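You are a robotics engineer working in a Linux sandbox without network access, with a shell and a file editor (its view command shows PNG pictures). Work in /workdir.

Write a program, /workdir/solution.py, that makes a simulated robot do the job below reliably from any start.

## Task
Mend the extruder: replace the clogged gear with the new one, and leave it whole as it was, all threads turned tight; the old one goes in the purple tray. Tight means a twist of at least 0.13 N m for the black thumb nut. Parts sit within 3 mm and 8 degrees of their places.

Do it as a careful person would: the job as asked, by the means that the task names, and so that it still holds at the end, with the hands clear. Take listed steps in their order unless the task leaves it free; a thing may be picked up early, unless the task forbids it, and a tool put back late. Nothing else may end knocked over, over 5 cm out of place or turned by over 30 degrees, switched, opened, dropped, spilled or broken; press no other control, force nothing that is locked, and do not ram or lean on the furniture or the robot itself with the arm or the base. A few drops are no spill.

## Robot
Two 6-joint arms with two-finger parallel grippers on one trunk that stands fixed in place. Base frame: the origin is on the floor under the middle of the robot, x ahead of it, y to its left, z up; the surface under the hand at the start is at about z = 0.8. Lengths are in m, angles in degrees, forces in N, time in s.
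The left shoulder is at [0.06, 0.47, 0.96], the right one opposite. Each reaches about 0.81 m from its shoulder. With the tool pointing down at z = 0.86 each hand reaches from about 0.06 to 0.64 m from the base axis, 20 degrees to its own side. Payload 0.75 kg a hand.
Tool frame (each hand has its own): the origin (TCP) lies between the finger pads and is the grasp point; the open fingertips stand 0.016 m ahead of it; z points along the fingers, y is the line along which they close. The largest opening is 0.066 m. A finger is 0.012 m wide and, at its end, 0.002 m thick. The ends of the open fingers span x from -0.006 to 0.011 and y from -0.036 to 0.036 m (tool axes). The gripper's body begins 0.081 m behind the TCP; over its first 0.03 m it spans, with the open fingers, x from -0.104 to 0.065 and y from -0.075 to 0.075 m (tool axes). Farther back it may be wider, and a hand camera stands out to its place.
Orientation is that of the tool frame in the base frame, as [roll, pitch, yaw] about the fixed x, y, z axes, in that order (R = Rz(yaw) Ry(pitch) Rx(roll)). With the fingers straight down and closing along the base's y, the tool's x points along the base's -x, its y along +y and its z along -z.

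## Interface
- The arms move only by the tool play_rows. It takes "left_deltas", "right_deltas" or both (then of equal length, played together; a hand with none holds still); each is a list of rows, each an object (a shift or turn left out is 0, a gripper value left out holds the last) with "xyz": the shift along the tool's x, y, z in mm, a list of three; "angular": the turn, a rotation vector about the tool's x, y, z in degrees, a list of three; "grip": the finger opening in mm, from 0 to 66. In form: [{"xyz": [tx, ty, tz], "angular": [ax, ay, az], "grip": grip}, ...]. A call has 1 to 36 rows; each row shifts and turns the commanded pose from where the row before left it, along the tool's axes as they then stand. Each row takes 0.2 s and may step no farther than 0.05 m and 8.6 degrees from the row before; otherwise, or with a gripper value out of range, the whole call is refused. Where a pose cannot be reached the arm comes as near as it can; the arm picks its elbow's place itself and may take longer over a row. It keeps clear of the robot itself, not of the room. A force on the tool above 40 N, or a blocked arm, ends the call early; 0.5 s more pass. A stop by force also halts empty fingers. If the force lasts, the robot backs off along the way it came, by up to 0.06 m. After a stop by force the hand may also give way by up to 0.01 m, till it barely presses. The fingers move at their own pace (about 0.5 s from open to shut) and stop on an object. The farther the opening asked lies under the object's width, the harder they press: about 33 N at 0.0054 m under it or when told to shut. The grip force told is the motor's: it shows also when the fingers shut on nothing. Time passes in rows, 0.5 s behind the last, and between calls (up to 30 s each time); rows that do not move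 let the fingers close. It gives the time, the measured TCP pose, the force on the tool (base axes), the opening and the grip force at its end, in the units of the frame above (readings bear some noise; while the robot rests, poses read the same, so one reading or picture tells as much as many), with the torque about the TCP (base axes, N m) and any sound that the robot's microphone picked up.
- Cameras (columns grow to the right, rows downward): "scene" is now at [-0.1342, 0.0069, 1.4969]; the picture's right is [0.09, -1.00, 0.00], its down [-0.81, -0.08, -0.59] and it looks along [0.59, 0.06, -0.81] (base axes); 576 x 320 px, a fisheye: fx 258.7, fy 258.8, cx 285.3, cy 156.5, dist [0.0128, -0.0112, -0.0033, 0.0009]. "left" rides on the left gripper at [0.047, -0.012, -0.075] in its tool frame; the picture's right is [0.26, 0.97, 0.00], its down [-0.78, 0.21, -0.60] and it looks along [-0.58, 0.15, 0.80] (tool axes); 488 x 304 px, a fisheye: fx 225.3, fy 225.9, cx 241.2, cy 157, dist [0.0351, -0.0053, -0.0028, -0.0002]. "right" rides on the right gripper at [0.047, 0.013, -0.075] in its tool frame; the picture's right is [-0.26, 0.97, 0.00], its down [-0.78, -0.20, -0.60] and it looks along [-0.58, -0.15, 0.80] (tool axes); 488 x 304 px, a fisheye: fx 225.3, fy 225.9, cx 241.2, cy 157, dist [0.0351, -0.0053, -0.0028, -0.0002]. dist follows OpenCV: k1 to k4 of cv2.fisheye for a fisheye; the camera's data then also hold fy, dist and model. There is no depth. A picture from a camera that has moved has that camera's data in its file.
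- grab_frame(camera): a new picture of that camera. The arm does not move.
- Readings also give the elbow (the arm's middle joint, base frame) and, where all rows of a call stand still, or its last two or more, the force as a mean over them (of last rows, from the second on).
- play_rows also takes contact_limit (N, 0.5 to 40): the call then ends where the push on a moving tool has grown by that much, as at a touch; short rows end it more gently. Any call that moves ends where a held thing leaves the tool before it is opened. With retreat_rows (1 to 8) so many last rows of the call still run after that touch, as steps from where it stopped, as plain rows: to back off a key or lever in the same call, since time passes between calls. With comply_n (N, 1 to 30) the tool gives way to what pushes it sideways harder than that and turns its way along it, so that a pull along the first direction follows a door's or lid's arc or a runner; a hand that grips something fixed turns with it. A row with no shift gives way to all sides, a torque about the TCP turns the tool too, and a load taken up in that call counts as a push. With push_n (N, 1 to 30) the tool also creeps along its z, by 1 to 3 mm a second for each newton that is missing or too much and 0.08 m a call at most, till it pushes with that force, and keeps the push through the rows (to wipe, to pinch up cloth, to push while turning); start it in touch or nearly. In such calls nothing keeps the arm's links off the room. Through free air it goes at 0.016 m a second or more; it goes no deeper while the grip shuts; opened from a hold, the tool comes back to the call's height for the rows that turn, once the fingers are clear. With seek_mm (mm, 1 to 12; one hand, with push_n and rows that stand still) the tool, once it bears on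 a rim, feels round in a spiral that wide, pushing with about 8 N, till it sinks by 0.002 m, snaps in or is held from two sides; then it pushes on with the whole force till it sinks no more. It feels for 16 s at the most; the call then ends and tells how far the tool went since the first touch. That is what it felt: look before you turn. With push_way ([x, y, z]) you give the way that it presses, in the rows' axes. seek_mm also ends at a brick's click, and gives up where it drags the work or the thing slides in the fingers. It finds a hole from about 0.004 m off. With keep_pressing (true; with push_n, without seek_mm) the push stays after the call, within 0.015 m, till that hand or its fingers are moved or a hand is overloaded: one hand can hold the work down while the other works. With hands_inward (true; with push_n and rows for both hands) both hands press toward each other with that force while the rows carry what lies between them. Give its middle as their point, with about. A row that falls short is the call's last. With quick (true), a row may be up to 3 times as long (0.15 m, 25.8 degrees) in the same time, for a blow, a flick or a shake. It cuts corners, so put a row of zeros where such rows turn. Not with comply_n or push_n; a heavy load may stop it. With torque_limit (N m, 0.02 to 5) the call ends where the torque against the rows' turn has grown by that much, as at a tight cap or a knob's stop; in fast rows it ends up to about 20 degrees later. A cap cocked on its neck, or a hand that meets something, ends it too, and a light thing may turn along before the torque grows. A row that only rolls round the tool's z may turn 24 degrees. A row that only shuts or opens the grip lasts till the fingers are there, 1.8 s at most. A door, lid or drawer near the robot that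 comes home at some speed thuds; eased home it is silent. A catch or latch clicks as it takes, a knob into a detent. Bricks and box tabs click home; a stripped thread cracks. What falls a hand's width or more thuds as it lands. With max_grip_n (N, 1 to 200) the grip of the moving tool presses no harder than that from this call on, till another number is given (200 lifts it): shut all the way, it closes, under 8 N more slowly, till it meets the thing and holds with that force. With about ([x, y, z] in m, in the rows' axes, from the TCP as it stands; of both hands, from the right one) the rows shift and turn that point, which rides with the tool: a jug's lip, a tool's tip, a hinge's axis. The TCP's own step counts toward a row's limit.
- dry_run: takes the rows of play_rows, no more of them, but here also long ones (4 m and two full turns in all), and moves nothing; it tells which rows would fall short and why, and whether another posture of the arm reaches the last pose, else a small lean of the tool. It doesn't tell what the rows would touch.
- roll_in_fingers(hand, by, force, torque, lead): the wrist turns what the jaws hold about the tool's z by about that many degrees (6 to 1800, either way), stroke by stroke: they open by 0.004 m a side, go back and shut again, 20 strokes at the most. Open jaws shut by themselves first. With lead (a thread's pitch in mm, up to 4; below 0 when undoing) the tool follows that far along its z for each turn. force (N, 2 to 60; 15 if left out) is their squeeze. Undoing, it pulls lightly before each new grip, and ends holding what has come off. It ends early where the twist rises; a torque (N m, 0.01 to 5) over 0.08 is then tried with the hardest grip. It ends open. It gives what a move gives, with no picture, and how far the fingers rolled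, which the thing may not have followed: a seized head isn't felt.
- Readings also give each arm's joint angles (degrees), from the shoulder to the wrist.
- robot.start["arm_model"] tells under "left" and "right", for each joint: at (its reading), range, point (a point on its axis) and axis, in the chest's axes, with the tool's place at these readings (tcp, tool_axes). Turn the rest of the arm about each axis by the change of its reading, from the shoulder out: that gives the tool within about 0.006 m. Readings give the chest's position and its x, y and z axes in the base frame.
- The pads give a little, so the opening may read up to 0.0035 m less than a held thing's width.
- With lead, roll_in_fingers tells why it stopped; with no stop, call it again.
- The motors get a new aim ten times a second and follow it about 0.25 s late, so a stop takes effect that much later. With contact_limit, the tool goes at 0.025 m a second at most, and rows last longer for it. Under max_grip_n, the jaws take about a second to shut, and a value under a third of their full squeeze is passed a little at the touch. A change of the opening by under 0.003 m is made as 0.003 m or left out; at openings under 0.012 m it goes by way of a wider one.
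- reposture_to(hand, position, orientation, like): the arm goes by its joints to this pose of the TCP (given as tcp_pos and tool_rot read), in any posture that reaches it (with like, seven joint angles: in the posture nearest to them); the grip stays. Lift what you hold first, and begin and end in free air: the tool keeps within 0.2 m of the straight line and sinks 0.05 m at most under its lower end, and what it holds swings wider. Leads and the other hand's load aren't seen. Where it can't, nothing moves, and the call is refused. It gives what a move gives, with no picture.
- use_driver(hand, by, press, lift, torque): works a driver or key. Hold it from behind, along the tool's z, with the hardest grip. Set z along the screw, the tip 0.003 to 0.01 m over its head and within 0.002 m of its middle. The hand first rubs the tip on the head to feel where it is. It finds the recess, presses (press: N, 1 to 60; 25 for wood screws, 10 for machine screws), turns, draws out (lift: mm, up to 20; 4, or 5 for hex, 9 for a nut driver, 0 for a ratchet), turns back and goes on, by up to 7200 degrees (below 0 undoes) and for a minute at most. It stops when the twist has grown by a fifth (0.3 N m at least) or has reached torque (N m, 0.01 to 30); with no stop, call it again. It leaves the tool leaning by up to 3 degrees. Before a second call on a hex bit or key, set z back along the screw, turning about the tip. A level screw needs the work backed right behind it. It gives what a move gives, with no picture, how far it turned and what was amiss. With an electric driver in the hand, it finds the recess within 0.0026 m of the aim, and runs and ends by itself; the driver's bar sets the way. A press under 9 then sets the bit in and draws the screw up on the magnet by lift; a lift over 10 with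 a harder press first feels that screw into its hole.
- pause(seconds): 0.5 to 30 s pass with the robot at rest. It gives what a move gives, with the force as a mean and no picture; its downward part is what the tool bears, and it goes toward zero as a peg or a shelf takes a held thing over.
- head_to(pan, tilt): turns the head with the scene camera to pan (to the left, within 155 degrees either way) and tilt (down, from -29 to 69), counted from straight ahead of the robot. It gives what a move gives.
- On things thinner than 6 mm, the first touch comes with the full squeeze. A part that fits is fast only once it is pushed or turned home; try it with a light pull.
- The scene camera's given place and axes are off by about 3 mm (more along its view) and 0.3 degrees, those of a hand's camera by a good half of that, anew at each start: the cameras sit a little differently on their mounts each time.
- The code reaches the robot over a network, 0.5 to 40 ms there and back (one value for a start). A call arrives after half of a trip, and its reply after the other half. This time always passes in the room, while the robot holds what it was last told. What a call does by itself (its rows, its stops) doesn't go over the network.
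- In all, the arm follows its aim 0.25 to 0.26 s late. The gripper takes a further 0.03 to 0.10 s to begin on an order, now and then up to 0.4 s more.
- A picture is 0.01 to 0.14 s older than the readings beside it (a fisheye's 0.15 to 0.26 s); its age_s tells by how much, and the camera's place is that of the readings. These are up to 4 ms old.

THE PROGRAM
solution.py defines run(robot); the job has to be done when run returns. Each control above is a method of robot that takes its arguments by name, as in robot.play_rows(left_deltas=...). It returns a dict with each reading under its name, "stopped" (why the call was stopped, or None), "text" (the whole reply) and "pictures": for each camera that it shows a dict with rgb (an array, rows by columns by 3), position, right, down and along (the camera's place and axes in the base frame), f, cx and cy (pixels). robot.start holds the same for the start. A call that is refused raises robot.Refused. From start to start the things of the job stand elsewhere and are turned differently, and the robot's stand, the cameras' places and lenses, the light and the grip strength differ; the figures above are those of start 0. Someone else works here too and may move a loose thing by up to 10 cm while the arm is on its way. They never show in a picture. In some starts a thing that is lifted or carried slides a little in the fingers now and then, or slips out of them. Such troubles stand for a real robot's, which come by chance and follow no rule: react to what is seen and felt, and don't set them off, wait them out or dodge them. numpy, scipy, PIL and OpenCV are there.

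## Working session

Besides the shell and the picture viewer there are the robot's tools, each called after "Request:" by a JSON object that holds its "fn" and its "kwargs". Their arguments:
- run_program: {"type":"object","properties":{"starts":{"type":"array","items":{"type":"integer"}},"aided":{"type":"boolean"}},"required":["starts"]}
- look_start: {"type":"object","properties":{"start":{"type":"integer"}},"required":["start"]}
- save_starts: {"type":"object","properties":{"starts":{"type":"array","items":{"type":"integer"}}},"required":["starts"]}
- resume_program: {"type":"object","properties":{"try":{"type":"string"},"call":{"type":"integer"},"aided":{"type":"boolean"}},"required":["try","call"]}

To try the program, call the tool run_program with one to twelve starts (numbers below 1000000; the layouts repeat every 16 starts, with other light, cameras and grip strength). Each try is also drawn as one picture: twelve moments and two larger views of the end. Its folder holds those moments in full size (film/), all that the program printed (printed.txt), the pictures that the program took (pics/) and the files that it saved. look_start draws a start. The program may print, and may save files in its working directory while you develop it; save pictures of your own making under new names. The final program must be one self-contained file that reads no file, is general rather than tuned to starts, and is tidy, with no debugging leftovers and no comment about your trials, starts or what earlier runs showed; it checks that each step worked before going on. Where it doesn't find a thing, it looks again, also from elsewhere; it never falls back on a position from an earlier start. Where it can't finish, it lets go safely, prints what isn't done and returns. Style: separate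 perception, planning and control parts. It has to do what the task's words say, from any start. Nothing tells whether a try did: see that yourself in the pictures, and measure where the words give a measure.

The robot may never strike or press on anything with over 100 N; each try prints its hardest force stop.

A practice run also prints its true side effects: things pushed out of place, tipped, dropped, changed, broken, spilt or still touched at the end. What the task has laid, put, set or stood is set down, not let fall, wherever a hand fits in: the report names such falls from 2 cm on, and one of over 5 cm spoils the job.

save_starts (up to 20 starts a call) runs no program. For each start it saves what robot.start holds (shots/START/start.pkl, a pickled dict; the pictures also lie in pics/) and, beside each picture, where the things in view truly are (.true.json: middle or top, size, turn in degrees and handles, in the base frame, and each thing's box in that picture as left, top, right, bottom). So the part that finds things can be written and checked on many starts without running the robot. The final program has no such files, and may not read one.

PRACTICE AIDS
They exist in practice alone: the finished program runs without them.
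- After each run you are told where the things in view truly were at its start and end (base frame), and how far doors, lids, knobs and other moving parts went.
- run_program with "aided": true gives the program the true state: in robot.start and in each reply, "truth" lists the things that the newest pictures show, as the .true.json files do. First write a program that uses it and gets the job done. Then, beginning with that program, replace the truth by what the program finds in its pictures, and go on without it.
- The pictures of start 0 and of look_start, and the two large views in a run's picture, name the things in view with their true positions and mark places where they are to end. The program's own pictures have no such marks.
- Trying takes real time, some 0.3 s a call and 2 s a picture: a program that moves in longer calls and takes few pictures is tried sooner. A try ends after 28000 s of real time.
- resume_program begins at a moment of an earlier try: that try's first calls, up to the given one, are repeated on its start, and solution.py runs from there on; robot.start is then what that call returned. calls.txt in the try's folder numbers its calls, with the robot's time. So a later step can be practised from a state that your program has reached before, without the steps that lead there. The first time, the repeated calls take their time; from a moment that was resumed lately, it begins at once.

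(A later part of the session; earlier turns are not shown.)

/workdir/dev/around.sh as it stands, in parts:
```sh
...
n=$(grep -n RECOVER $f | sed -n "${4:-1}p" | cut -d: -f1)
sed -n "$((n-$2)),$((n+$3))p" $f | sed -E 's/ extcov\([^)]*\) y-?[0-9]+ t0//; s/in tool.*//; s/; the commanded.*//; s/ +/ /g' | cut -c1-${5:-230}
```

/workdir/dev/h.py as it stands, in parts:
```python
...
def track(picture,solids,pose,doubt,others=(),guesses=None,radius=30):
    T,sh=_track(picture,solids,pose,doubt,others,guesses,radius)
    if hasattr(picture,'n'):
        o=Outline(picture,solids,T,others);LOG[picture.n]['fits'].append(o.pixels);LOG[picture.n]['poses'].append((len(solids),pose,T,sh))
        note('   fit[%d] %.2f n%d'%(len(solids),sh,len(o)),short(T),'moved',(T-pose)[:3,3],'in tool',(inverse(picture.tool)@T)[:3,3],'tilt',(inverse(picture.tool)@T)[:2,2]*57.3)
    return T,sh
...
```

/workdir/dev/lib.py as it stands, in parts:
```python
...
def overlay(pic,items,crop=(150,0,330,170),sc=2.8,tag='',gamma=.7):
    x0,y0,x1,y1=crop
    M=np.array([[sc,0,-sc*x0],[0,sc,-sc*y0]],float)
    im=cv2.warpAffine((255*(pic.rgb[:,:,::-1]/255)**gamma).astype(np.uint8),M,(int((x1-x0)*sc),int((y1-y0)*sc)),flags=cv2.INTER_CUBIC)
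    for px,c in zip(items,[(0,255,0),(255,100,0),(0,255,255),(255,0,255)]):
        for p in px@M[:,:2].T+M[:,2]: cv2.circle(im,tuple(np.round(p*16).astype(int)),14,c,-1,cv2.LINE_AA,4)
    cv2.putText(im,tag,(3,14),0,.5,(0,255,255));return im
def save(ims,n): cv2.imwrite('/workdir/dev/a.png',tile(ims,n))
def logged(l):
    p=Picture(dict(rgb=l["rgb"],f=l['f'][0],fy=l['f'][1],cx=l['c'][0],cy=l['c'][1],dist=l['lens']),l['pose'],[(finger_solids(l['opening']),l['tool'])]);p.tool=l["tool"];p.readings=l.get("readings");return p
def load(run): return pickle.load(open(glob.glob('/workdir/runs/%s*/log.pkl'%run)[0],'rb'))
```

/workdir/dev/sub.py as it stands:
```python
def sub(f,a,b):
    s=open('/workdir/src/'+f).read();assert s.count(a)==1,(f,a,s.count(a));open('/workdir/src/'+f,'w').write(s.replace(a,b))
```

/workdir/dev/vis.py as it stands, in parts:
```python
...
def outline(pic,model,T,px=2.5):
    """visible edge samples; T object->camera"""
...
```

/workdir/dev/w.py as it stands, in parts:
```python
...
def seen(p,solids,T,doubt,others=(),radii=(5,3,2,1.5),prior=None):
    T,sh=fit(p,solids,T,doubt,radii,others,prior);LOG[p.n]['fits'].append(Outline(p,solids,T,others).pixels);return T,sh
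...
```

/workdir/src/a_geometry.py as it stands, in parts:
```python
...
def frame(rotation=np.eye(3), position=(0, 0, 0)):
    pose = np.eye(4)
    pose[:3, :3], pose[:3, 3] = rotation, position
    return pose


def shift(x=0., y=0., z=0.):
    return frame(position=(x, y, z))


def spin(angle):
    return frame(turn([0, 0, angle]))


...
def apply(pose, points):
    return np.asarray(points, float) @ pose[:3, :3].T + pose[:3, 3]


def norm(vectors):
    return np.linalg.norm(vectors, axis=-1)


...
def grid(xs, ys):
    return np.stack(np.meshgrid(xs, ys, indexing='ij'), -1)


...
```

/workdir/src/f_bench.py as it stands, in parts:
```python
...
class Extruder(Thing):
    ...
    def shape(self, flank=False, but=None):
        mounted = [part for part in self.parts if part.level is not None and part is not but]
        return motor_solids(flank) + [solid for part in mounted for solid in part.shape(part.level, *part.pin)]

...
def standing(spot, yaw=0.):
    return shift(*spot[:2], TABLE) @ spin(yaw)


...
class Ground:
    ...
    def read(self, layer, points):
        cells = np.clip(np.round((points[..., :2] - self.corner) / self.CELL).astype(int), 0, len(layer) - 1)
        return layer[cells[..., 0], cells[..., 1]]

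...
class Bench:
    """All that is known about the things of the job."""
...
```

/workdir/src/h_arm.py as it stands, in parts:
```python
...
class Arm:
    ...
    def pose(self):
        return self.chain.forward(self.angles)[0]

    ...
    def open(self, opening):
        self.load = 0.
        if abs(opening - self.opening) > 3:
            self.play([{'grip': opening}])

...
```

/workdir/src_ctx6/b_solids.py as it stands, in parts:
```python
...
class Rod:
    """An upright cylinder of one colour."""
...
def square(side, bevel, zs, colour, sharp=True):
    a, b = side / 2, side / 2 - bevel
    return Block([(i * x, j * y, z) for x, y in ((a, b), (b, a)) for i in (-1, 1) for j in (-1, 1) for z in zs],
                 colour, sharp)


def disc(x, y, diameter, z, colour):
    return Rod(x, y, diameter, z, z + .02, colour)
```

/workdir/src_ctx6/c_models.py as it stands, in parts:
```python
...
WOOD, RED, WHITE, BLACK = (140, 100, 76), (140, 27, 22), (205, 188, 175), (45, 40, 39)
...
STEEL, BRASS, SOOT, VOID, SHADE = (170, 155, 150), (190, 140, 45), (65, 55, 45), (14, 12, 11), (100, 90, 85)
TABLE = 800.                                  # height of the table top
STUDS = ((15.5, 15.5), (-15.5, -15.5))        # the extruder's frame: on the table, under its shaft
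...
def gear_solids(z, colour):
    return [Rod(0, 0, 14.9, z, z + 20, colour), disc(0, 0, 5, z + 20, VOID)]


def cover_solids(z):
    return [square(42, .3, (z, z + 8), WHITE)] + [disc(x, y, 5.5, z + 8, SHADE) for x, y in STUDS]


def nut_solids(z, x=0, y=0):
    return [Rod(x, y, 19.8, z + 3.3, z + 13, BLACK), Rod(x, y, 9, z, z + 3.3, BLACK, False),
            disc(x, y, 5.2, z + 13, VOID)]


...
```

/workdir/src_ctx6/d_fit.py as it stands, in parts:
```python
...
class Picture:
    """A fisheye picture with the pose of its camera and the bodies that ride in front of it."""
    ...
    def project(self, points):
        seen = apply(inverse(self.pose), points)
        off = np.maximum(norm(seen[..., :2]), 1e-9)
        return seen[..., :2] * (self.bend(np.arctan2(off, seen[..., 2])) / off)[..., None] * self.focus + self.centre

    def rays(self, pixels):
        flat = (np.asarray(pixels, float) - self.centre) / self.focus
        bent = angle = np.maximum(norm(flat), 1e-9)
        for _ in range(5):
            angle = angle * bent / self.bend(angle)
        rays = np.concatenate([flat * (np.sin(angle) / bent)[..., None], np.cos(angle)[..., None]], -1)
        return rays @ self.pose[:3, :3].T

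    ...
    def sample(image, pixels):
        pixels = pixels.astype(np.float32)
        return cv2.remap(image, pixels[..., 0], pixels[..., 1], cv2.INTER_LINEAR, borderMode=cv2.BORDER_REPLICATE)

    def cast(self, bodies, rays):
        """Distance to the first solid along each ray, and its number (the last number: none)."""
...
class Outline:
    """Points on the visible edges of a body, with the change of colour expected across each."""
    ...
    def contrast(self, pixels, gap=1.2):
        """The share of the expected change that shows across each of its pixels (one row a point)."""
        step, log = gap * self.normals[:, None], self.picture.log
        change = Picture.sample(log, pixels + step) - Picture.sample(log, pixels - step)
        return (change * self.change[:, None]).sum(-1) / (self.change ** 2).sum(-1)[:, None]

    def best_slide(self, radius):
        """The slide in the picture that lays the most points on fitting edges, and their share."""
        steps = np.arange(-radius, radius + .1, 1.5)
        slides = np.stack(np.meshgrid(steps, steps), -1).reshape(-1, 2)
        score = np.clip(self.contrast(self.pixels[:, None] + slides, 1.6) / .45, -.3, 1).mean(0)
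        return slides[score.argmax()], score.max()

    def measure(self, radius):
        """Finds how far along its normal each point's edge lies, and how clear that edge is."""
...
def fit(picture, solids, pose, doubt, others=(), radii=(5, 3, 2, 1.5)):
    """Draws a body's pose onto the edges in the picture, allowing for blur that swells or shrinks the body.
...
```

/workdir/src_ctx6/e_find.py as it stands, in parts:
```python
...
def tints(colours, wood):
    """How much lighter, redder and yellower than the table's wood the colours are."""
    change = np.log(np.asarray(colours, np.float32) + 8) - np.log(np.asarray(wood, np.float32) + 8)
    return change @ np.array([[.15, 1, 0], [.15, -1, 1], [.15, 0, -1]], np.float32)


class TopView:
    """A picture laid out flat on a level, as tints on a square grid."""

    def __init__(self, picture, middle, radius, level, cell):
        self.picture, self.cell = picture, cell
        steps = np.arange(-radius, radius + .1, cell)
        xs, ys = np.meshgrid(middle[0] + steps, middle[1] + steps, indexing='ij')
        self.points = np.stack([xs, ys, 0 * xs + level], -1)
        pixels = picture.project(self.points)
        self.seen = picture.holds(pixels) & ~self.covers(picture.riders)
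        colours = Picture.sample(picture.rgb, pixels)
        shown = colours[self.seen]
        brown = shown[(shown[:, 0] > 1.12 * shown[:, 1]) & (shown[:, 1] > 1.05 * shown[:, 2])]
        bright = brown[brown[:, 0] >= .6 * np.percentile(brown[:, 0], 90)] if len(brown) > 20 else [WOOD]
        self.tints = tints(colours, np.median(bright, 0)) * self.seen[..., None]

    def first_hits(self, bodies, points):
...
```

Request:
{"fn": "resume_program", "kwargs": {"try": "033_start40", "call": 243, "aided": true}}

```text
start 40: the program ran to its end; ended at 1061 s after 506 calls; force stops 0; side effects: none; picture: runs/034_start40/film.png
truly, at the start (base frame, m): extruder motor middle [0.291, 0.049, 0.839], turned -62.0 degrees; new gear middle [0.301, 0.172, 0.81], turned -140.0 degrees; extruder cover middle [0.298, 0.053, 0.869], turned -62.0 degrees; black thumb nut middle [0.277, 0.06, 0.88], turned -62.0 degrees; black thumb nut middle [0.319, 0.047, 0.88], turned -62.0 degrees; worn tray top [0.41, 0.098, 0.804], turned 87.0 degrees; purple tray middle [0.41, 0.098, 0.811], turned 87.0 degrees; kitchen scale tare button middle [0.564, -0.135, 0.819], slid to -0.0 (shut 0.0, open 0.002); sanding block middle [0.54, 0.1, 0.815], turned -75.0 degrees; grey printed cover middle [0.525, 0.26, 0.815], turned -90.0 degrees; kitchen scale middle [0.65, -0.08, 0.809], turned -90.0 degrees; blue pla filament spool middle [0.605, -0.34, 0.831], turned -70.0 degrees; green misprint middle [0.58, 0.345, 0.817], turned -90.0 degrees; hex key middle [0.62, 0.24, 0.802], turned -85.0 degrees; purple misprint middle [0.56, 0.4, 0.818], turned -90.0 degrees
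truly, at the end (base frame, m): extruder motor middle [0.293, 0.057, 0.839], turned -36.0 degrees; new gear middle [0.3, 0.18, 0.81], turned -137.0 degrees; extruder cover middle [0.38, 0.34, 0.821], turned -176.0 degrees; black thumb nut middle [0.241, 0.167, 0.806], turned 95.0 degrees; black thumb nut middle [0.403, 0.445, 0.806], turned 134.0 degrees; clogged gear middle [0.298, 0.064, 0.854], turned -33.0 degrees; worn tray top [0.41, 0.098, 0.804], turned 87.0 degrees; grey printed cover middle [0.525, 0.26, 0.815], turned -90.0 degrees; purple misprint middle [0.56, 0.4, 0.818], turned -90.0 degrees; green misprint middle [0.58, 0.345, 0.817], turned -90.0 degrees; blue pla filament spool middle [0.605, -0.34, 0.831], turned -70.0 degrees; purple tray middle [0.41, 0.098, 0.811], turned 87.0 degrees; orange petg filament spool middle [0.605, -0.565, 0.831], turned -120.0 degrees; scrap mill crank middle [0.68, 0.563, 0.935], turned to 0.0 degrees (shut 0.0, open 360.0); hex key middle [0.62, 0.24, 0.802], turned -85.0 degrees
truly, parts that move: kitchen scale tare button slides from 0 (shut) to 2 (open) mm: -0 at the start, -0 to -0 on the way, -0 at the end; scrap mill crank turns from 0 (shut) to 360 (open) degrees: 0 at the start, 0 to 0 on the way, 0 at the end; brass insert of the blue mount slides from 0 (shut) to 10 (open) mm: 0 at the start, 0 to 0 on the way, 0 at the end; scrap mill drawer slides from 0 (shut) to 85 (open) mm: 0 at the start, 0 to 0 on the way, 0 at the end; brass insert of the orange mount slides from 0 (shut) to 10 (open) mm: 0 at the start, 0 to 0 on the way, 0 at the end
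FAILED the first nut is not where it was
FAILED the cover is not where it was
t=1061 pics 115
```

```bash
cd /workdir; grep -v "land \|< " runs/034_start40/trace.txt | sed -E 's/ extmot\([^)]*\) y-?[0-9]+ t0//; s/ clogea\([^)]*\) y-?[0-9]+ t0//; s/F \[[^]]*\]//; s/in tool.*//; s/ +/ /g' | grep -v "shots\|close_in" | cut -c1-190 | awk '!/fit\[/ || $4<0.6' | head -90
```

```text
[243 321] === STEP <lambda> new gear
[243 321] > pick_up new gear -90
[254 334] shut_on 13.30 13.6
[255 335] > put_at [400.2 470.2] None
[255 335] > set_down <400.0 468.8 828.6 y90.9 t0.5,0.2> 4
[259 347] touch_down <400.0 468.8 828.6 y90.9 t0.5,0.2> 4 at [ 1.8 -3. -0.1]
[263 351] #3 put_at <403.2 461.0 865.1 y-89.6 t-2.0,2.5> j6 -92 op 25.5 newgea(406,464,10) y-89 t0 extcov(303,247,4) y-19 t0 blanut(241,167,6) y95 t0 blanut(370,236,6) y96 t0
[267 356] #4 xp <358.6 465.7 990.8 y-1.1 t-0.3,0.9> j6 -1 op 25.5 newgea(406,464,10) y-89 t0 extcov(303,247,4) y-19 t0 blanut(241,167,6) y95 t0 blanut(370,236,6) y96 t0
[269 358] #5 xp <403.6 462.6 857.0 y-0.8 t-0.0,0.9> j6 -1 op 25.5 newgea(406,464,10) y-89 t0 extcov(303,247,4) y-19 t0 blanut(241,167,6) y95 t0 blanut(370,236,6) y96 t0
[273 363] #6 xp <404.2 463.2 857.2 y109.2 t-0.1,0.8> j6 109 op 25.5 newgea(406,464,10) y-89 t0 extcov(303,247,4) y-19 t0 blanut(241,167,6) y95 t0 blanut(370,236,6) y96 t0
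[277 369] #7 xp <403.5 462.4 856.9 y-111.5 t-0.2,0.8> j6 -111 op 25.5 newgea(406,464,10) y-89 t0 extcov(303,247,4) y-19 t0 blanut(241,167,6) y95 t0 blanut(370,236,6) y96 t0
[279 372] #8 xp <408.4 481.2 848.5 y-101.2 t4.4,24.7> j6 -131 op 25.5 newgea(406,464,10) y-89 t0 extcov(303,247,4) y-19 t0 blanut(241,167,6) y95 t0 blanut(370,236,6) y96 t0
[283 382] #9 xp <406.2 444.0 848.4 y99.2 t3.7,-23.2> j6 130 op 25.5 newgea(406,464,10) y-89 t0 extcov(303,247,4) y-19 t0 blanut(241,167,6) y95 t0 blanut(370,236,6) y96 t0
[300 401] shut_on 13.30 13.6
[301 402] > put_at [400.2 470.2] 90.00
[301 402] > set_down <400.2 458.3 816.8 y-90.3 t0.0,41.8> 4
[307 413] touch_down <400.2 458.3 816.8 y-90.3 t0.0,41.8> 4 at [ 1.4 -2.6 2.9]
[311 417] #14 put_at <401.6 428.4 845.6 y89.9 t-0.8,-40.6> j6 141 op 25.5 newgea(400,464,7) y-1 t90 extcov(303,247,4) y-19 t0 blanut(241,167,6) y95 t0 blanut(370,236,6) y96 t0
[315 425] #15 xp <351.7 475.6 989.8 y1.6 t-0.2,1.1> j6 -1 op 25.5 newgea(400,464,7) y-1 t90 extcov(303,247,4) y-19 t0 blanut(241,167,6) y95 t0 blanut(370,236,6) y96 t0
[317 428] #16 xp <398.2 475.5 857.3 y1.4 t-0.1,0.7> j6 -1 op 25.5 newgea(400,464,7) y-1 t90 extcov(303,247,4) y-19 t0 blanut(241,167,6) y95 t0 blanut(370,236,6) y96 t0
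[321 433] #17 xp <396.4 475.3 856.0 y111.6 t0.1,0.9> j6 109 op 25.5 newgea(400,464,7) y-1 t90 extcov(303,247,4) y-19 t0 blanut(241,167,6) y95 t0 blanut(370,236,6) y96 t0
[325 439] #18 xp <397.9 476.2 856.8 y-109.0 t-0.0,0.6> j6 -111 op 25.5 newgea(400,464,7) y-1 t90 extcov(303,247,4) y-19 t0 blanut(241,167,6) y95 t0 blanut(370,236,6) y96 t0
[327 441] #19 xp <402.0 493.8 847.3 y-98.9 t3.5,24.7> j6 -131 op 25.5 newgea(400,464,7) y-1 t90 extcov(303,247,4) y-19 t0 blanut(241,167,6) y95 t0 blanut(370,236,6) y96 t0
[331 451] #20 xp <401.6 456.2 848.0 y101.0 t4.9,-22.8> j6 130 op 25.5 newgea(400,464,7) y-1 t90 extcov(303,247,4) y-19 t0 blanut(241,167,6) y95 t0 blanut(370,236,6) y96 t0
[340 462] shut_on 13.30 13.6
[341 463] > put_at [400.2 470.2] 90.00
[341 463] > set_down <400.2 461.5 819.0 y-90.6 t-0.0,42.1> 4
[347 475] touch_down <400.2 461.5 819.0 y-90.6 t-0.0,42.1> 4 at [ 0.3 -1.6 1. ]
[351 478] #23 put_at <401.2 432.4 845.4 y89.6 t0.0,-40.6> j6 141 op 26.5 newgea(402,464,10) y63 t180 extcov(303,247,4) y-19 t0 blanut(241,167,6) y95 t0 blanut(370,236,6) y96 t0
[355 486] #24 xp <354.5 467.6 989.8 y-0.1 t-0.3,1.0> j6 -1 op 26.5 newgea(402,464,10) y63 t180 extcov(303,247,4) y-19 t0 blanut(241,167,6) y95 t0 blanut(370,236,6) y96 t0
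[357 489] #25 xp <400.0 466.3 855.8 y-0.1 t-0.3,0.7> j6 -0 op 26.5 newgea(402,464,10) y63 t180 extcov(303,247,4) y-19 t0 blanut(241,167,6) y95 t0 blanut(370,236,6) y96 t0
[361 494] #26 xp <400.2 465.3 856.5 y109.9 t-0.2,0.8> j6 109 op 26.5 newgea(402,464,10) y63 t180 extcov(303,247,4) y-19 t0 blanut(241,167,6) y95 t0 blanut(370,236,6) y96 t0
[365 500] #27 xp <400.9 465.9 856.1 y-110.6 t-0.1,1.0> j6 -111 op 26.5 newgea(402,464,10) y63 t180 extcov(303,247,4) y-19 t0 blanut(241,167,6) y95 t0 blanut(370,236,6) y96 t0
[367 503] #28 xp <404.4 484.3 846.7 y-100.5 t4.0,24.7> j6 -131 op 26.5 newgea(402,464,10) y63 t180 extcov(303,247,4) y-19 t0 blanut(241,167,6) y95 t0 blanut(370,236,6) y96 t0
[367 503] fit[2] 0.54 n60 <400.8 464.2 820.1 y-89.9 t-0.0,0.0> moved [ 0. -1.1 0.1] 
[371 513] #29 xp <403.1 447.1 847.6 y99.8 t4.2,-22.9> j6 130 op 26.5 newgea(402,464,10) y63 t180 extcov(303,247,4) y-19 t0 blanut(241,167,6) y95 t0 blanut(370,236,6) y96 t0
[371 513] > pick_up new gear
[382 526] shut_on 13.30 13.6
[383 527] > stand_up new gear
[383 527] > put_at [400.2 470.2] None
[383 527] > set_down <401.8 470.3 824.1 y-179.5 t-0.2,-1.0> 4
[387 534] touch_down <401.8 470.3 824.1 y-179.5 t-0.2,-1.0> 4 at [ 1.3 -3.2 -0.3]
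[391 538] #33 put_at <403.0 464.6 858.6 y0.8 t-0.2,3.9> j6 -4 op 25.5 newgea(402,465,10) y65 t178 extcov(303,247,4) y-19 t0 blanut(241,167,6) y95 t0 blanut(370,236,6) y96 t0
[399 549] shut_on 13.30 13.6
[400 550] > put_at [400.2 470.2] 90.00
[400 550] > set_down <400.2 483.1 816.4 y-89.9 t0.2,-39.1> 4
[406 562] touch_down <400.2 483.1 816.4 y-89.9 t0.2,-39.1> 4 at [ 1.4 -3.4 -0.6]
[410 565] #36 put_at <401.9 497.8 841.5 y89.6 t-0.8,41.0> j6 38 op 25.5 newgea(406,467,7) y0 t90 extcov(303,247,4) y-19 t0 blanut(241,167,6) y95 t0 blanut(370,236,6) y96 t0
[417 575] fit[2] 0.50 n87 <404.1 480.7 808.5 y-91.4 t-0.7,-57.3> moved [-0.1 2. 1. ] 
[418 576] shut_on 13.30 13.6
[419 577] > put_at [400.2 470.2] 90.00
[419 577] > set_down <400.6 482.5 820.7 y-89.0 t-0.7,-38.9> 4
[425 588] touch_down <400.6 482.5 820.7 y-89.0 t-0.7,-38.9> 4 at [ 1.6 -2.1 0.5]
[429 592] #39 put_at <403.0 499.7 846.6 y90.8 t0.4,40.7> j6 40 op 25.5 newgea(403,466,10) y-88 t0 extcov(303,247,4) y-19 t0 blanut(241,167,6) y95 t0 blanut(370,236,6) y96 t0
[429 592] > pick_up new gear
[440 606] shut_on 13.30 13.6
[441 607] > put_at [300. 180.]
[441 607] > set_down <301.2 179.4 827.4 y129.8 t-0.8,-0.7> 4
[446 616] touch_down <301.2 179.4 827.4 y129.8 t-0.8,-0.7> 4 at [ 0.4 -0. -1. ]
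[450 619] #43 put_at <303.0 181.2 864.6 y-50.7 t0.2,1.6> j6 -2 op 25.5 newgea(300,180,10) y-137 t0 extcov(303,247,4) y-19 t0 blanut(241,167,6) y95 t0 blanut(370,236,6) y96 t0
[450 619] === STEP <lambda> first nut
[450 619] > pick_up first nut -90
[464 634] shut_on 18.50 18.4
[465 635] > put_at [400.2 470.2] None
[465 635] > set_down <400.2 470.5 821.2 y60.1 t0.5,-0.1> 4
[469 647] touch_down <400.2 470.5 821.2 y60.1 t0.5,-0.1> 4 at [ 0.5 -2.8 0.3]
[473 650] #48 put_at <401.4 464.8 857.9 y-119.4 t-0.8,2.7> j6 -122 op 35.2 newgea(300,180,10) y-137 t0 extcov(303,247,4) y-19 t0 blanut(241,167,6) y95 t0 blanut(402,465,6) y134 t0
[477 656] #49 xp <356.6 466.9 992.4 y-0.5 t-0.7,0.8> j6 -1 op 35.2 newgea(300,180,10) y-137 t0 extcov(303,247,4) y-19 t0 blanut(241,167,6) y95 t0 blanut(402,465,6) y134 t0
[479 658] #50 xp <401.3 464.2 856.4 y-0.4 t-0.1,0.9> j6 -1 op 35.2 newgea(300,180,10) y-137 t0 extcov(303,247,4) y-19 t0 blanut(241,167,6) y95 t0 blanut(402,465,6) y134 t0
[483 663] #51 xp <400.9 465.0 857.4 y109.5 t-0.3,0.6> j6 109 op 35.2 newgea(300,180,10) y-137 t0 extcov(303,247,4) y-19 t0 blanut(241,167,6) y95 t0 blanut(402,465,6) y134 t0
[487 670] #52 xp <400.4 465.2 857.3 y-110.2 t0.1,0.8> j6 -111 op 35.2 newgea(300,180,10) y-137 t0 extcov(303,247,4) y-19 t0 blanut(241,167,6) y95 t0 blanut(402,465,6) y134 t0
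[489 672] #53 xp <404.7 482.4 848.3 y-100.9 t4.5,24.8> j6 -131 op 35.2 newgea(300,180,10) y-137 t0 extcov(303,247,4) y-19 t0 blanut(241,167,6) y95 t0 blanut(402,465,6) y134 t0
[493 682] #54 xp <403.8 445.2 848.0 y99.1 t4.0,-23.1> j6 130 op 35.2 newgea(300,180,10) y-137 t0 extcov(303,247,4) y-19 t0 blanut(241,167,6) y95 t0 blanut(402,465,6) y134 t0
[510 703] shut_on 18.50 18.4
[511 704] > put_at [400.2 470.2] -90.00
[511 704] > set_down <400.1 477.8 819.1 y89.9 t0.3,-43.1> 4
[516 715] touch_down <400.1 477.8 819.1 y89.9 t0.3,-43.1> 4 at [ 1.6 -3. 2.7]
[520 718] #59 put_at <402.4 496.1 845.7 y-90.6 t-0.0,44.7> j6 -144 op 35.4 newgea(300,180,10) y-137 t0 extcov(303,247,4) y-19 t0 blanut(241,167,6) y95 t0 blanut(403,445,6) y134 t0
[520 718] fit[3] 0.31 n67 <400.5 453.4 809.4 y97.6 t-6.8,56.9> moved [-1.3 -5.1 -0.6] 
[524 722] #60 run <403.3 596.8 926.3 y-90.8 t0.1,45.8> j6 -139 op 50.4 newgea(300,180,10) y-137 t0 extcov(303,247,4) y-19 t0 blanut(241,167,6) y95 t0 blanut(403,445,6) y134 t0
[527 728] #61 once <355.9 459.3 989.7 y-1.7 t-0.1,0.8> j6 -0 op 50.4 newgea(300,180,10) y-137 t0 extcov(303,247,4) y-19 t0 blanut(241,167,6) y95 t0 blanut(403,445,6) y134 t0
[529 731] #62 once <401.8 456.0 857.7 y-1.8 t-0.0,0.9> j6 -1 op 50.4 newgea(300,180,10) y-137 t0 extcov(303,247,4) y-19 t0 blanut(241,167,6) y95 t0 blanut(403,445,6) y134 t0
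[529 731] fit[3] 0.39 n47 <398.7 438.1 810.4 y75.5 t13.9,55.6> moved [0.3 1.6 0.4] 
[533 736] #63 once <402.3 456.0 856.3 y108.1 t-0.1,0.7> j6 109 op 50.4 newgea(300,180,10) y-137 t0 extcov(303,247,4) y-19 t0 blanut(241,167,6) y95 t0 blanut(403,445,6) y134 t0
[533 736] fit[3] 0.37 n48 <399.2 437.6 810.2 y75.2 t13.9,55.6> moved [0.8 1.1 0.2] 
[537 742] #64 once <401.7 456.2 856.9 y-111.5 t0.0,0.9> j6 -110 op 50.4 newgea(300,180,10) y-137 t0 extcov(303,247,4) y-19 t0 blanut(241,167,6) y95 t0 blanut(403,445,6) y134 t0
[537 742] fit[3] 0.42 n65 <399.1 438.3 810.1 y-103.2 t13.0,55.8> moved [0.7 1.8 0.1] 
[539 744] #65 once <406.4 473.4 848.2 y-102.1 t4.9,24.7> j6 -131 op 50.4 newgea(300,180,10) y-137 t0 extcov(303,247,4) y-19 t0 blanut(241,167,6) y95 t0 blanut(403,445,6) y134 t0
[539 744] fit[3] 0.55 n68 <401.3 439.2 810.2 y-90.4 t0.4,57.3> moved [2.9 2.7 0.2] 
[543 754] #66 once <404.0 435.9 848.2 y97.8 t3.2,-23.4> j6 130 op 50.4 newgea(300,180,10) y-137 t0 extcov(303,247,4) y-19 t0 blanut(241,167,6) y95 t0 blanut(403,445,6) y134 t0
```

```bash
cd /workdir; cat > dev/t41.py <<'E'
exec(open('/workdir/dev/lib.py').read())
L=load(sys.argv[1]);ims=[]
for i,l in enumerate(L):
    if 'part' in l and sys.argv[2] in l['tag']:
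        p=logged(l);c=p.project(l['part'][:3,3]+[0,0,0]+0*l['part'][:3,2]);mid=apply(l['part'],(0,0,8));c=p.project(mid);r=float(sys.argv[3])*p.focus[0]/norm(mid-p.pose[:3,3])
        ims.append(overlay(p,[],(c[0]-r,c[1]-r,c[0]+r,c[1]+r),100.2/r,'%d %s'%(i,l['tag'][-12:]))[:200,:200])
save(ims,6)
E
python3 dev/t41.py 034 gear 18; cp dev/a.png dev/b.png; python3 dev/t41.py 034 nut 20; cp dev/a.png dev/c.png; python3 dev/t41.py 034 cover 38
```

```text
(no output)
```

View /workdir/dev/b.png

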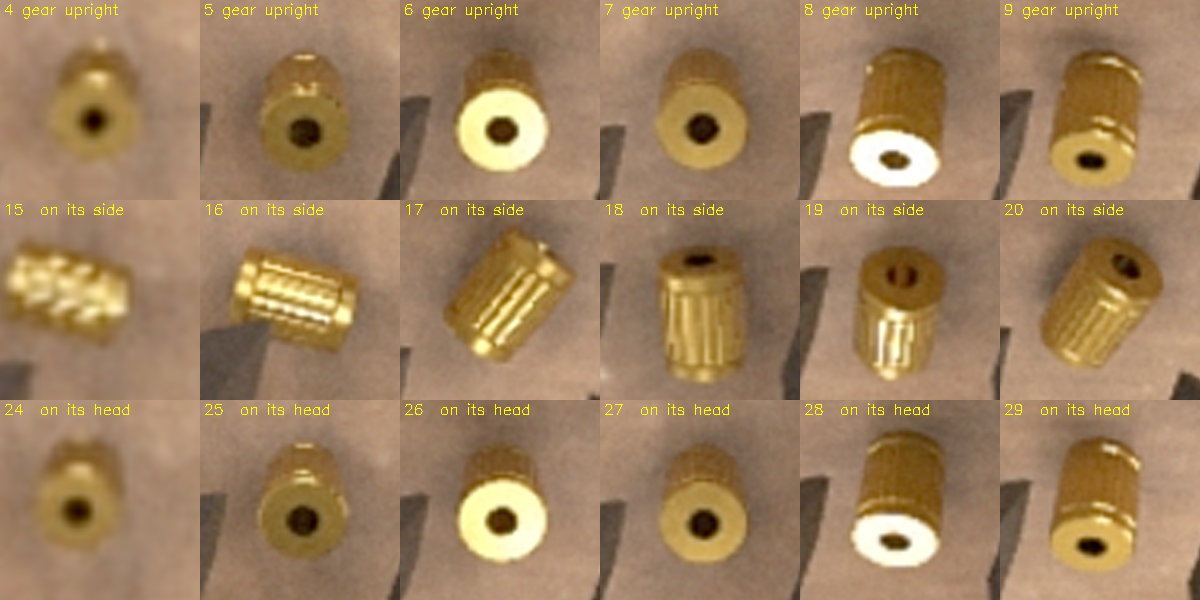

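View /workdir/dev/c.png

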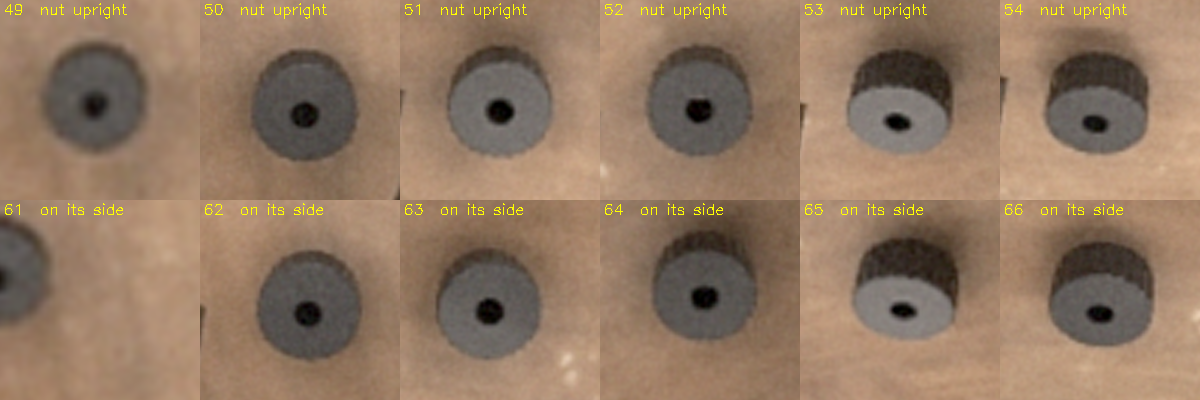

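View /workdir/dev/a.png

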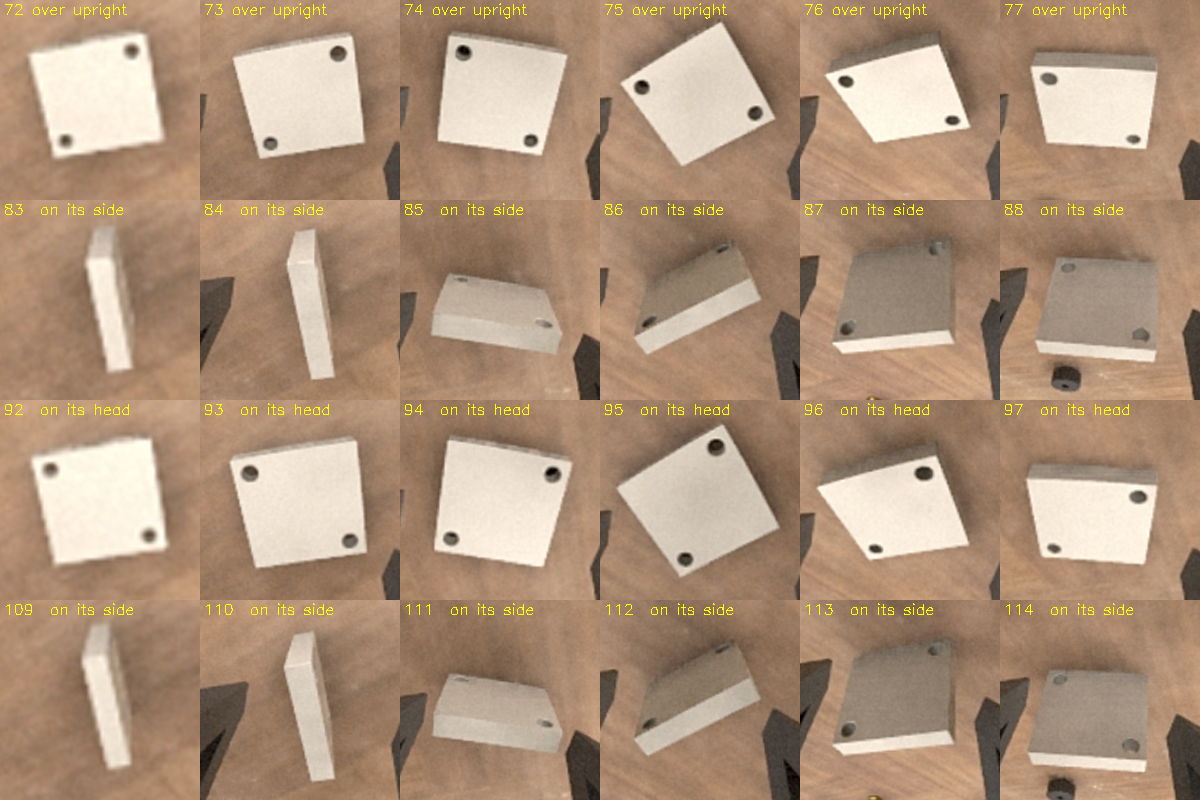

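```bash
cd /workdir; grep "#7[1-9]" runs/027_start5/trace.txt | cut -c1-220 | sed -E 's/ extmot.*blanut/ blanut/'; python3 - <<'E'
exec(open('/workdir/dev/lib.py').read())
L=load('027_start5');ims=[]
for i in range(71,min(77,len(L))):
    l=L[i];p=logged(l);c=l['poses'][0][2][:3,3] if l['poses'] else None
    for n,a,T,sh in l['poses']:
        if n==3: mid=T[:3,3]+[0,0,7]
    c=p.project(mid);r=20*p.focus[0]/norm(mid-p.pose[:3,3])
    ims.append(overlay(p,[],(c[0]-r,c[1]-r,c[0]+r,c[1]+r),100.2/r,'%d %s'%(i,l['tag'][-12:]))[:200,:200])
L=load('034')
for i in (55,56,57,58,59):
    l=L[i];ims.append(overlay(logged(l),[],(170,40,330,200),1.25,'%d %s'%(i,l['tag'][-12:]))[:200,:200])
save(ims,6)
E
grep -A14 "#10[5-8]" runs/034_start40/trace.txt | sed -E 's/ extmot\([^)]*\) y-?[0-9]+ t0//; s/ (clogea|newgea|blanut)\([^)]*\) y-?[0-9]+ t0//g; s/F \[[^]]*\]//; s/in tool.*//; s/ +/ /g' | head -24 | cut -c1-170
```

```text
[371 438]   #71 find <285.8 202.0 992.0 y-49.9 t-0.4,0.5> j6 -0 op 35.1 F [ 2.1 -2.2  0.5] blanut(301,129,6) y-79 t180
[373 440]    #72 close_in <310.3 149.3 925.0 y-51.0 t-1.4,-4.7> j6 4 op 35.1 F [-1.3  2.5 -0.1] blanut(301,129,6) y-79 t180
[375 442]    #73 close_in <310.0 139.2 862.2 y-50.8 t-1.6,-4.2> j6 6 op 35.1 F [ 0.8 -0.4  1.5] blanut(301,129,6) y-79 t180
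[378 445]    #74 close_in <307.3 139.2 816.1 y-50.8 t-1.2,-4.3> j6 7 op 35.1 F [-0.7  1.1  3.3] blanut(301,129,6) y-79 t180
[381 448]    #75 close_in <307.8 133.0 817.5 y-51.0 t-1.7,-3.8> j6 7 op 35.1 F [ 1.4 -0.7  0.4] blanut(301,129,6) y-79 t180
[386 456]    #76 place <388.2 72.2 930.3 y99.0 t-1.5,-5.0> j6 151 op 18.7 F [-3.9  4.5 -0.9] blanut(383,68,120) y70 t179
[389 458]    #77 place <391.0 72.3 903.7 y99.8 t-1.2,-5.0> j6 152 op 18.7 F [ 0.3 -1.   1.1] blanut(386,67,93) y71 t179
[392 461]    #78 place <388.6 69.3 902.9 y99.5 t-1.3,-4.8> j6 152 op 18.7 F [0.8 0.3 1. ] blanut(383,64,92) y71 t179
[397 467]   #79 place <387.2 70.6 895.2 y54.0 t-0.7,-5.0> j6 107 op 18.7 F [0.7 0.7 3.6] blanut(381,66,85) y25 t179
[706 995] #105 close_in <380.4 336.4 819.9 y94.1 t3.3,-42.1> j6 150 op 64.2 extcov(382,342,4) y-86 t180
[706 995] fit[3] 0.68 n161 <381.4 343.2 809.4 y-85.7 t0.2,-0.1> moved [-0.1 -0. 1.4] 
[707 997] shut_on 41.20 41.2
[708 998] > put_at [377.6 348.4] 94.00
[708 998] > set_down <376.7 362.8 827.7 y-86.3 t2.4,-38.5> 4
[714 1010] touch_down <376.7 362.8 827.7 y-86.3 t2.4,-38.5> 4 at [ 1.7 -5. 2.6]
[718 1013] #106 put_at <376.8 375.9 857.5 y92.8 t-2.9,40.1> j6 45 op 56.1 extcov(380,340,21) y-176 t90
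[718 1013] fit[3] 0.66 n123 <379.7 345.3 824.3 y122.7 t4.1,-57.2> moved [ 0.5 -1.6 3.3] 
[719 1017] > close_in cover <-0.2 0.0 16.0 y180.0 t38.3,0.0> (40) 64
[722 1020] #107 close_in <381.6 300.2 861.3 y94.1 t2.6,-42.2> j6 147 op 64.2 extcov(380,340,21) y-176 t90
[722 1020] fit[3] 0.44 n144 <379.2 344.3 823.0 y-107.5 t5.6,-57.0> moved [-0.6 -0.9 2. ] 
[726 1024] #108 run <386.0 221.8 929.0 y93.2 t2.5,-41.7> j6 142 op 50.1 extcov(380,340,21) y-176 t90
[729 1028] #109 once <336.5 359.1 990.4 y-21.6 t-0.2,0.8> j6 -0 op 50.1 extcov(380,340,21) y-176 t90
[729 1028] fit[3] 0.81 n62 <378.4 344.8 821.4 y44.3 t3.8,-57.2> moved [-1.4 -0.4 0.4] 
[731 1031] #110 once <379.7 344.5 857.1 y-21.2 t-0.3,0.4> j6 -0 op 50.1 extcov(380,340,21) y-176 t90
[731 1031] fit[3] 0.95 n137 <378.4 345.5 823.3 y128.2 t4.0,-57.2> moved [0. 0.7 2.3] 
[735 1036] #111 once <378.8 343.1 856.9 y89.0 t-0.1,0.3> j6 110 op 50.1 extcov(380,340,21) y-176 t90
[735 1036] fit[3] 0.97 n145 <379.3 345.1 822.5 y-164.8 t4.2,-57.1> moved [ 0.8 -0.3 1.5] 
[739 1042] #112 once <378.7 343.0 857.5 y-131.5 t0.0,0.3> j6 -110 op 50.1 extcov(380,340,21) y-176 t90
[739 1042] fit[3] 0.64 n141 <379.1 346.0 823.1 y141.8 t4.2,-57.1> moved [-0.3 0.9 2.1] 
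[741 1045] #113 once <389.8 356.2 848.5 y-121.9 t12.6,21.4> j6 -131 op 50.1 extcov(380,340,21) y-176 t90
[741 1045] fit[3] 0.47 n126 <376.2 341.7 820.8 y-124.8 t4.0,-57.2> moved [-2.9 -4.3 -0.2] 
[745 1054] #114 once <374.7 322.0 848.4 y78.7 t-5.0,-23.1> j6 130 op 50.1 extcov(380,340,21) y-176 t90
[745 1054] fit[3] 0.64 n160 <378.9 345.0 822.9 y-146.7 t4.7,-57.1> moved [2.6 3.2 1.9] 
```

View /workdir/dev/a.png

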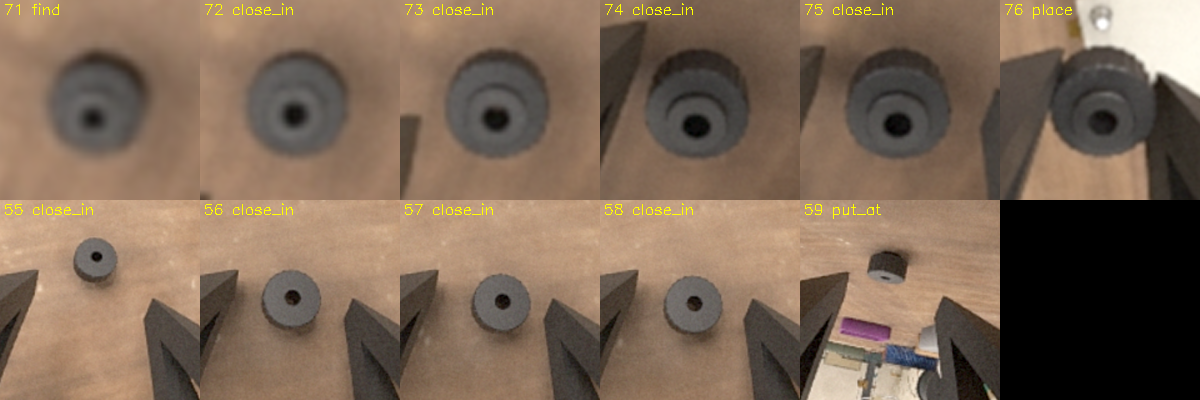

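```bash
cd /workdir; python3 - <<'E'
exec(open('dev/sub.py').read())
sub('c_models.py','''    return [Rod(0, 0, 14.9, z, z + 20, colour), disc(0, 0, 5, z + 20, VOID)]''','''    return [Rod(0, 0, 14.9, z, z + 20, colour), disc(0, 0, 5, z + 20, VOID), disc(0, 0, 5, z - .02, VOID)]''')
sub('c_models.py','''    return [square(42, .3, (z, z + 8), WHITE)] + [disc(x, y, 5.5, z + 8, SHADE) for x, y in STUDS]''','''    return [square(42, .3, (z, z + 8), WHITE)] + [disc(x, y, 5.5, z + 8, SHADE) for x, y in STUDS]''')
sub('c_models.py','''Rod(x, y, 9, z, z + 3.3, BLACK, False),
            disc(x, y, 5.2, z + 13, VOID)]''','''Rod(x, y, 12, z, z + 3.3, BLACK),
            disc(x, y, 5.2, z + 13, VOID), disc(x, y, 5.2, z - .02, VOID)]''')
sub('e_find.py','''class TopView:''','''def wood_among(colours):
    """The colour in which the table shows."""
    brown = colours[(colours[:, 0] > 1.12 * colours[:, 1]) & (colours[:, 1] > 1.05 * colours[:, 2])]
    return np.median(brown[brown[:, 0] >= .6 * np.percentile(brown[:, 0], 90)], 0) if len(brown) > 20 else WOOD


class TopView:''')
sub('e_find.py','''        shown = colours[self.seen]
        brown = shown[(shown[:, 0] > 1.12 * shown[:, 1]) & (shown[:, 1] > 1.05 * shown[:, 2])]
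        bright = brown[brown[:, 0] >= .6 * np.percentile(brown[:, 0], 90)] if len(brown) > 20 else [WOOD]
        self.tints = tints(colours, np.median(bright, 0)) * self.seen[..., None]
''','''        self.tints = tints(colours, wood_among(colours[self.seen])) * self.seen[..., None]
''')
s=open('src/e_find.py').read().rstrip('\n')
s+='''


def whereabouts(pictures, colour, radius, points, known):
    """The point round which the pictures show most of a colour that the known bodies do not account for."""
    score = 0
    for picture in pictures:
        bodies, pixels = [*known, *picture.riders], grid(np.arange(0., picture.height, 2), np.arange(0., picture.width, 2))
        hits = picture.cast(bodies, picture.rays(pixels.reshape(-1, 2)[:, ::-1]))[1].reshape(pixels.shape[:2])
        expected = tints([solid.colour for solids, _ in bodies for solid in solids] + [WOOD], WOOD)[hits]
        places, colours = picture.project(points), picture.rgb[::2, ::2]
        shown = tints(colours, wood_among(Picture.sample(picture.rgb, places[None, ::20])[0]))
        surprise = np.clip(norm(shown - expected) - norm(shown - tints(colour, WOOD)), -.1, .3)
        blur = .3 * radius * picture.focus[0] / norm(points.mean(0) - picture.pose[:3, 3])
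        score += ndimage.map_coordinates(cv2.GaussianBlur(surprise, (0, 0), blur), places.T[::-1] / 2, order=1)
    return points[score.argmax()]


def attitude(pictures, solids, guesses, known):
    """Which of the guessed poses suits the pictures best; gives its number, the fitted pose and its share."""
    def suits(guess):
        outlines = [Outline(picture, solids, guess, known) for picture in pictures]
        return sum(outline.best_slide(9)[1] for outline in outlines if len(outline) >= 8)

    def fitted(index):
        pose, shares = guesses[index], []
        for picture in pictures * 2:
            pose, share = track(picture, solids, pose, (3, 3, 3, 6, 6, 6), known, radius=9)
            shares.append(share)
        return index, pose, np.mean(shares[len(pictures):])

    likeliest = np.argsort([-suits(guess) for guess in guesses])[:4]
    return max(map(fitted, likeliest), key=lambda found: found[2])


'''
open('src/e_find.py','w').write(s)
E
cat > dev/t42.py <<'E'
exec(open('/workdir/dev/lib.py').read())
L=load('034');b=Bench();b.extruder.pose=standing((0,0));ims=[]
for part,groups in ((b.new_gear,(5,16,25)),(b.nuts[0],(50,62)),(b.cover,(73,84,93,110))):
  for g in groups:
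    P=[logged(L[i]) for i in range(g,g+3)];spot=L[g]['part'][:2,3]+(9,-13);t0=time.time()
    st=np.arange(-60,61,2.5);pts=np.stack(np.meshgrid(spot[0]+st,spot[1]+st,TABLE+np.arange(4,30,2.5),indexing='ij'),-1).reshape(-1,3)
    c=np.vstack([s.corners for s in part.solids]);mid=(c.min(0)+c.max(0))/2
    m=whereabouts(P,part.solids[0].colour,norm(c-mid).max(),pts,[])
    H=[(r,yaw) for r in part.rests[:3 if part in b.nuts else 2] for yaw in (range(0,360,15) if r.sides else (0,))]
    G=[shift(*m)@frame((spin(y)@r.pose)[:3,:3])@shift(*-mid) for r,y in H]
    i,T,sh=attitude(P,part.solids,G,[])
    print(L[g]['tag'],m,apply(L[g]['part'],mid),'|',H[i][0].name,H[i][1],apply(T,mid),T[:3,2],'%.2f %.1fs'%(sh,time.time()-t0))
E
python3 dev/t42.py
```

```text
new gear upright [405.26 463.54 811.5 ] [403.76 464.05 809.9 ] | upright 0 [403.88 465.33 810.61] [-0.02 -0.    1.  ] 0.85 1.1s
new gear on its side [400.21 466.04 806.5 ] [398.51 464.04 807.54] | on its side 90 [398.83 464.35 806.76] [ 0.   -1.   -0.02] 0.93 0.7s
new gear on its head [402.33 464.69 811.5 ] [400.84 465.19 809.95] | upright 0 [400.84 465.38 809.89] [-0.01 -0.02  1.  ] 0.79 1.1s
first nut upright [401.92 467.87 809.  ] [400.42 465.87 806.5 ] | on its head 0 [400.74 467.92 811.96] [-0.01 -0.1  -0.99] 0.96 0.7s
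first nut on its side [402.38 446.   806.5 ] [399.81 442.84 810.19] | upright 0 [401.34 447.73 809.05] [-0.02 -0.03  1.  ] 0.95 0.7s
cover upright [376.83 343.78 804.  ] [377.83 344.29 804.15] | upright 90 [378.23 344.59 805.36] [ 0.06 -0.07  1.  ] 0.88 1.1s
cover on its side [377.69 343.02 829.  ] [378.94 344.52 821.17] | on its side 105 [379.01 346.16 823.68] [ 0.06 -1.    0.01] 0.83 1.3s
cover on its head [377.96 344.05 804.  ] [378.96 344.54 804.12] | upright 180 [379.33 345.14 805.98] [ 0.02 -0.04  1.  ] 0.93 1.4s
cover on its side [379.91 339.28 829.  ] [378.67 340.78 821.37] | on its side 105 [379.55 342.17 823.56] [ 0.08 -1.    0.01] 0.86 1.4s
```

```bash
cd /workdir; cat > dev/t43.py <<'E'
exec(open('/workdir/dev/lib.py').read())
b=Bench();nut=b.nuts[0]
def test(l,T):
    p=logged(l);out=[]
    for r in (nut.rests[0],nut.rests[2]):
        pose,sh=fit(p,nut.solids,standing(T[:2,3])@r.pose,(3,3,1.5,.1,.1,.1))
        o=Outline(p,nut.solids,pose);o.measure(1.5);bore=norm(o.points[:,:2])<4
        out.append((sh,np.mean(o.contrast(o.pixels[bore][:,None])) if bore.any() else 0))
    return out
rows=[]
for run in sorted(glob.glob('/workdir/runs/033*'))+['/workdir/runs/027_start5']:
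    L=pickle.load(open(run+'/log.pkl','rb'))
    for i,l in enumerate(L):
        if l['tag']=='close_in' and l['poses'] and l['poses'][-1][0]==3 and l['opening']<50 and l['tool'][2,3]<870:
            T=l['poses'][-1][2];tr=min(l['truth'].get('black thumb nut',[dict(centre=[0,0,0],tilt=-1)]),key=lambda t:norm(np.array(t['centre'][:2])*1000-T[:2,3]))
            o=test(l,T);rows.append((l['tool'][2,3]<835,tr['tilt'],o[0][0]-o[1][0],o[0][1]-o[1][1]))
rows=np.array(rows)
for near in (0,1):
  for head in (0,1):
    r=rows[(rows[:,0]==near)&((rows[:,1]>90)==head)];print('near',near,'head',head,len(r),np.percentile(r[:,2],[0,10,50,100]),np.percentile(r[:,3],[0,10,50,100]))
E
python3 dev/t43.py
```

```text
Traceback (most recent call last):
  File "/workdir/dev/t43.py", line 16, in <module>
    o=test(l,T);rows.append((l['tool'][2,3]<835,tr['tilt'],o[0][0]-o[1][0],o[0][1]-o[1][1]))
  File "/workdir/dev/t43.py", line 8, in test
    out.append((sh,np.mean(o.contrast(o.pixels[bore][:,None])) if bore.any() else 0))
                           ~~~~~~~~~~^^^^^^^^^^^^^^^^^^^^^^^^
  File "<string>", line 95, in contrast
ValueError: operands could not be broadcast together with shapes (11,1,2) (67,1,2) 
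```

```bash
cd /workdir; sed -i 's/np.mean(o.contrast(o.pixels\[bore\]\[:,None\]))/np.mean(o.contrast(o.pixels[:,None])[bore])/' dev/t43.py; python3 dev/t43.py
```

```text
near 0 head 0 24 [0.   0.09 0.12 0.19] [-0.    0.25  0.48  0.86]
near 0 head 1 1 [-0.09 -0.09 -0.09 -0.09] [-0.45 -0.45 -0.45 -0.45]
near 1 head 0 30 [0.12 0.13 0.16 0.24] [0.52 0.81 0.94 1.23]
near 1 head 1 2 [-0.1  -0.1  -0.09 -0.08] [-0.98 -0.98 -0.95 -0.92]
```

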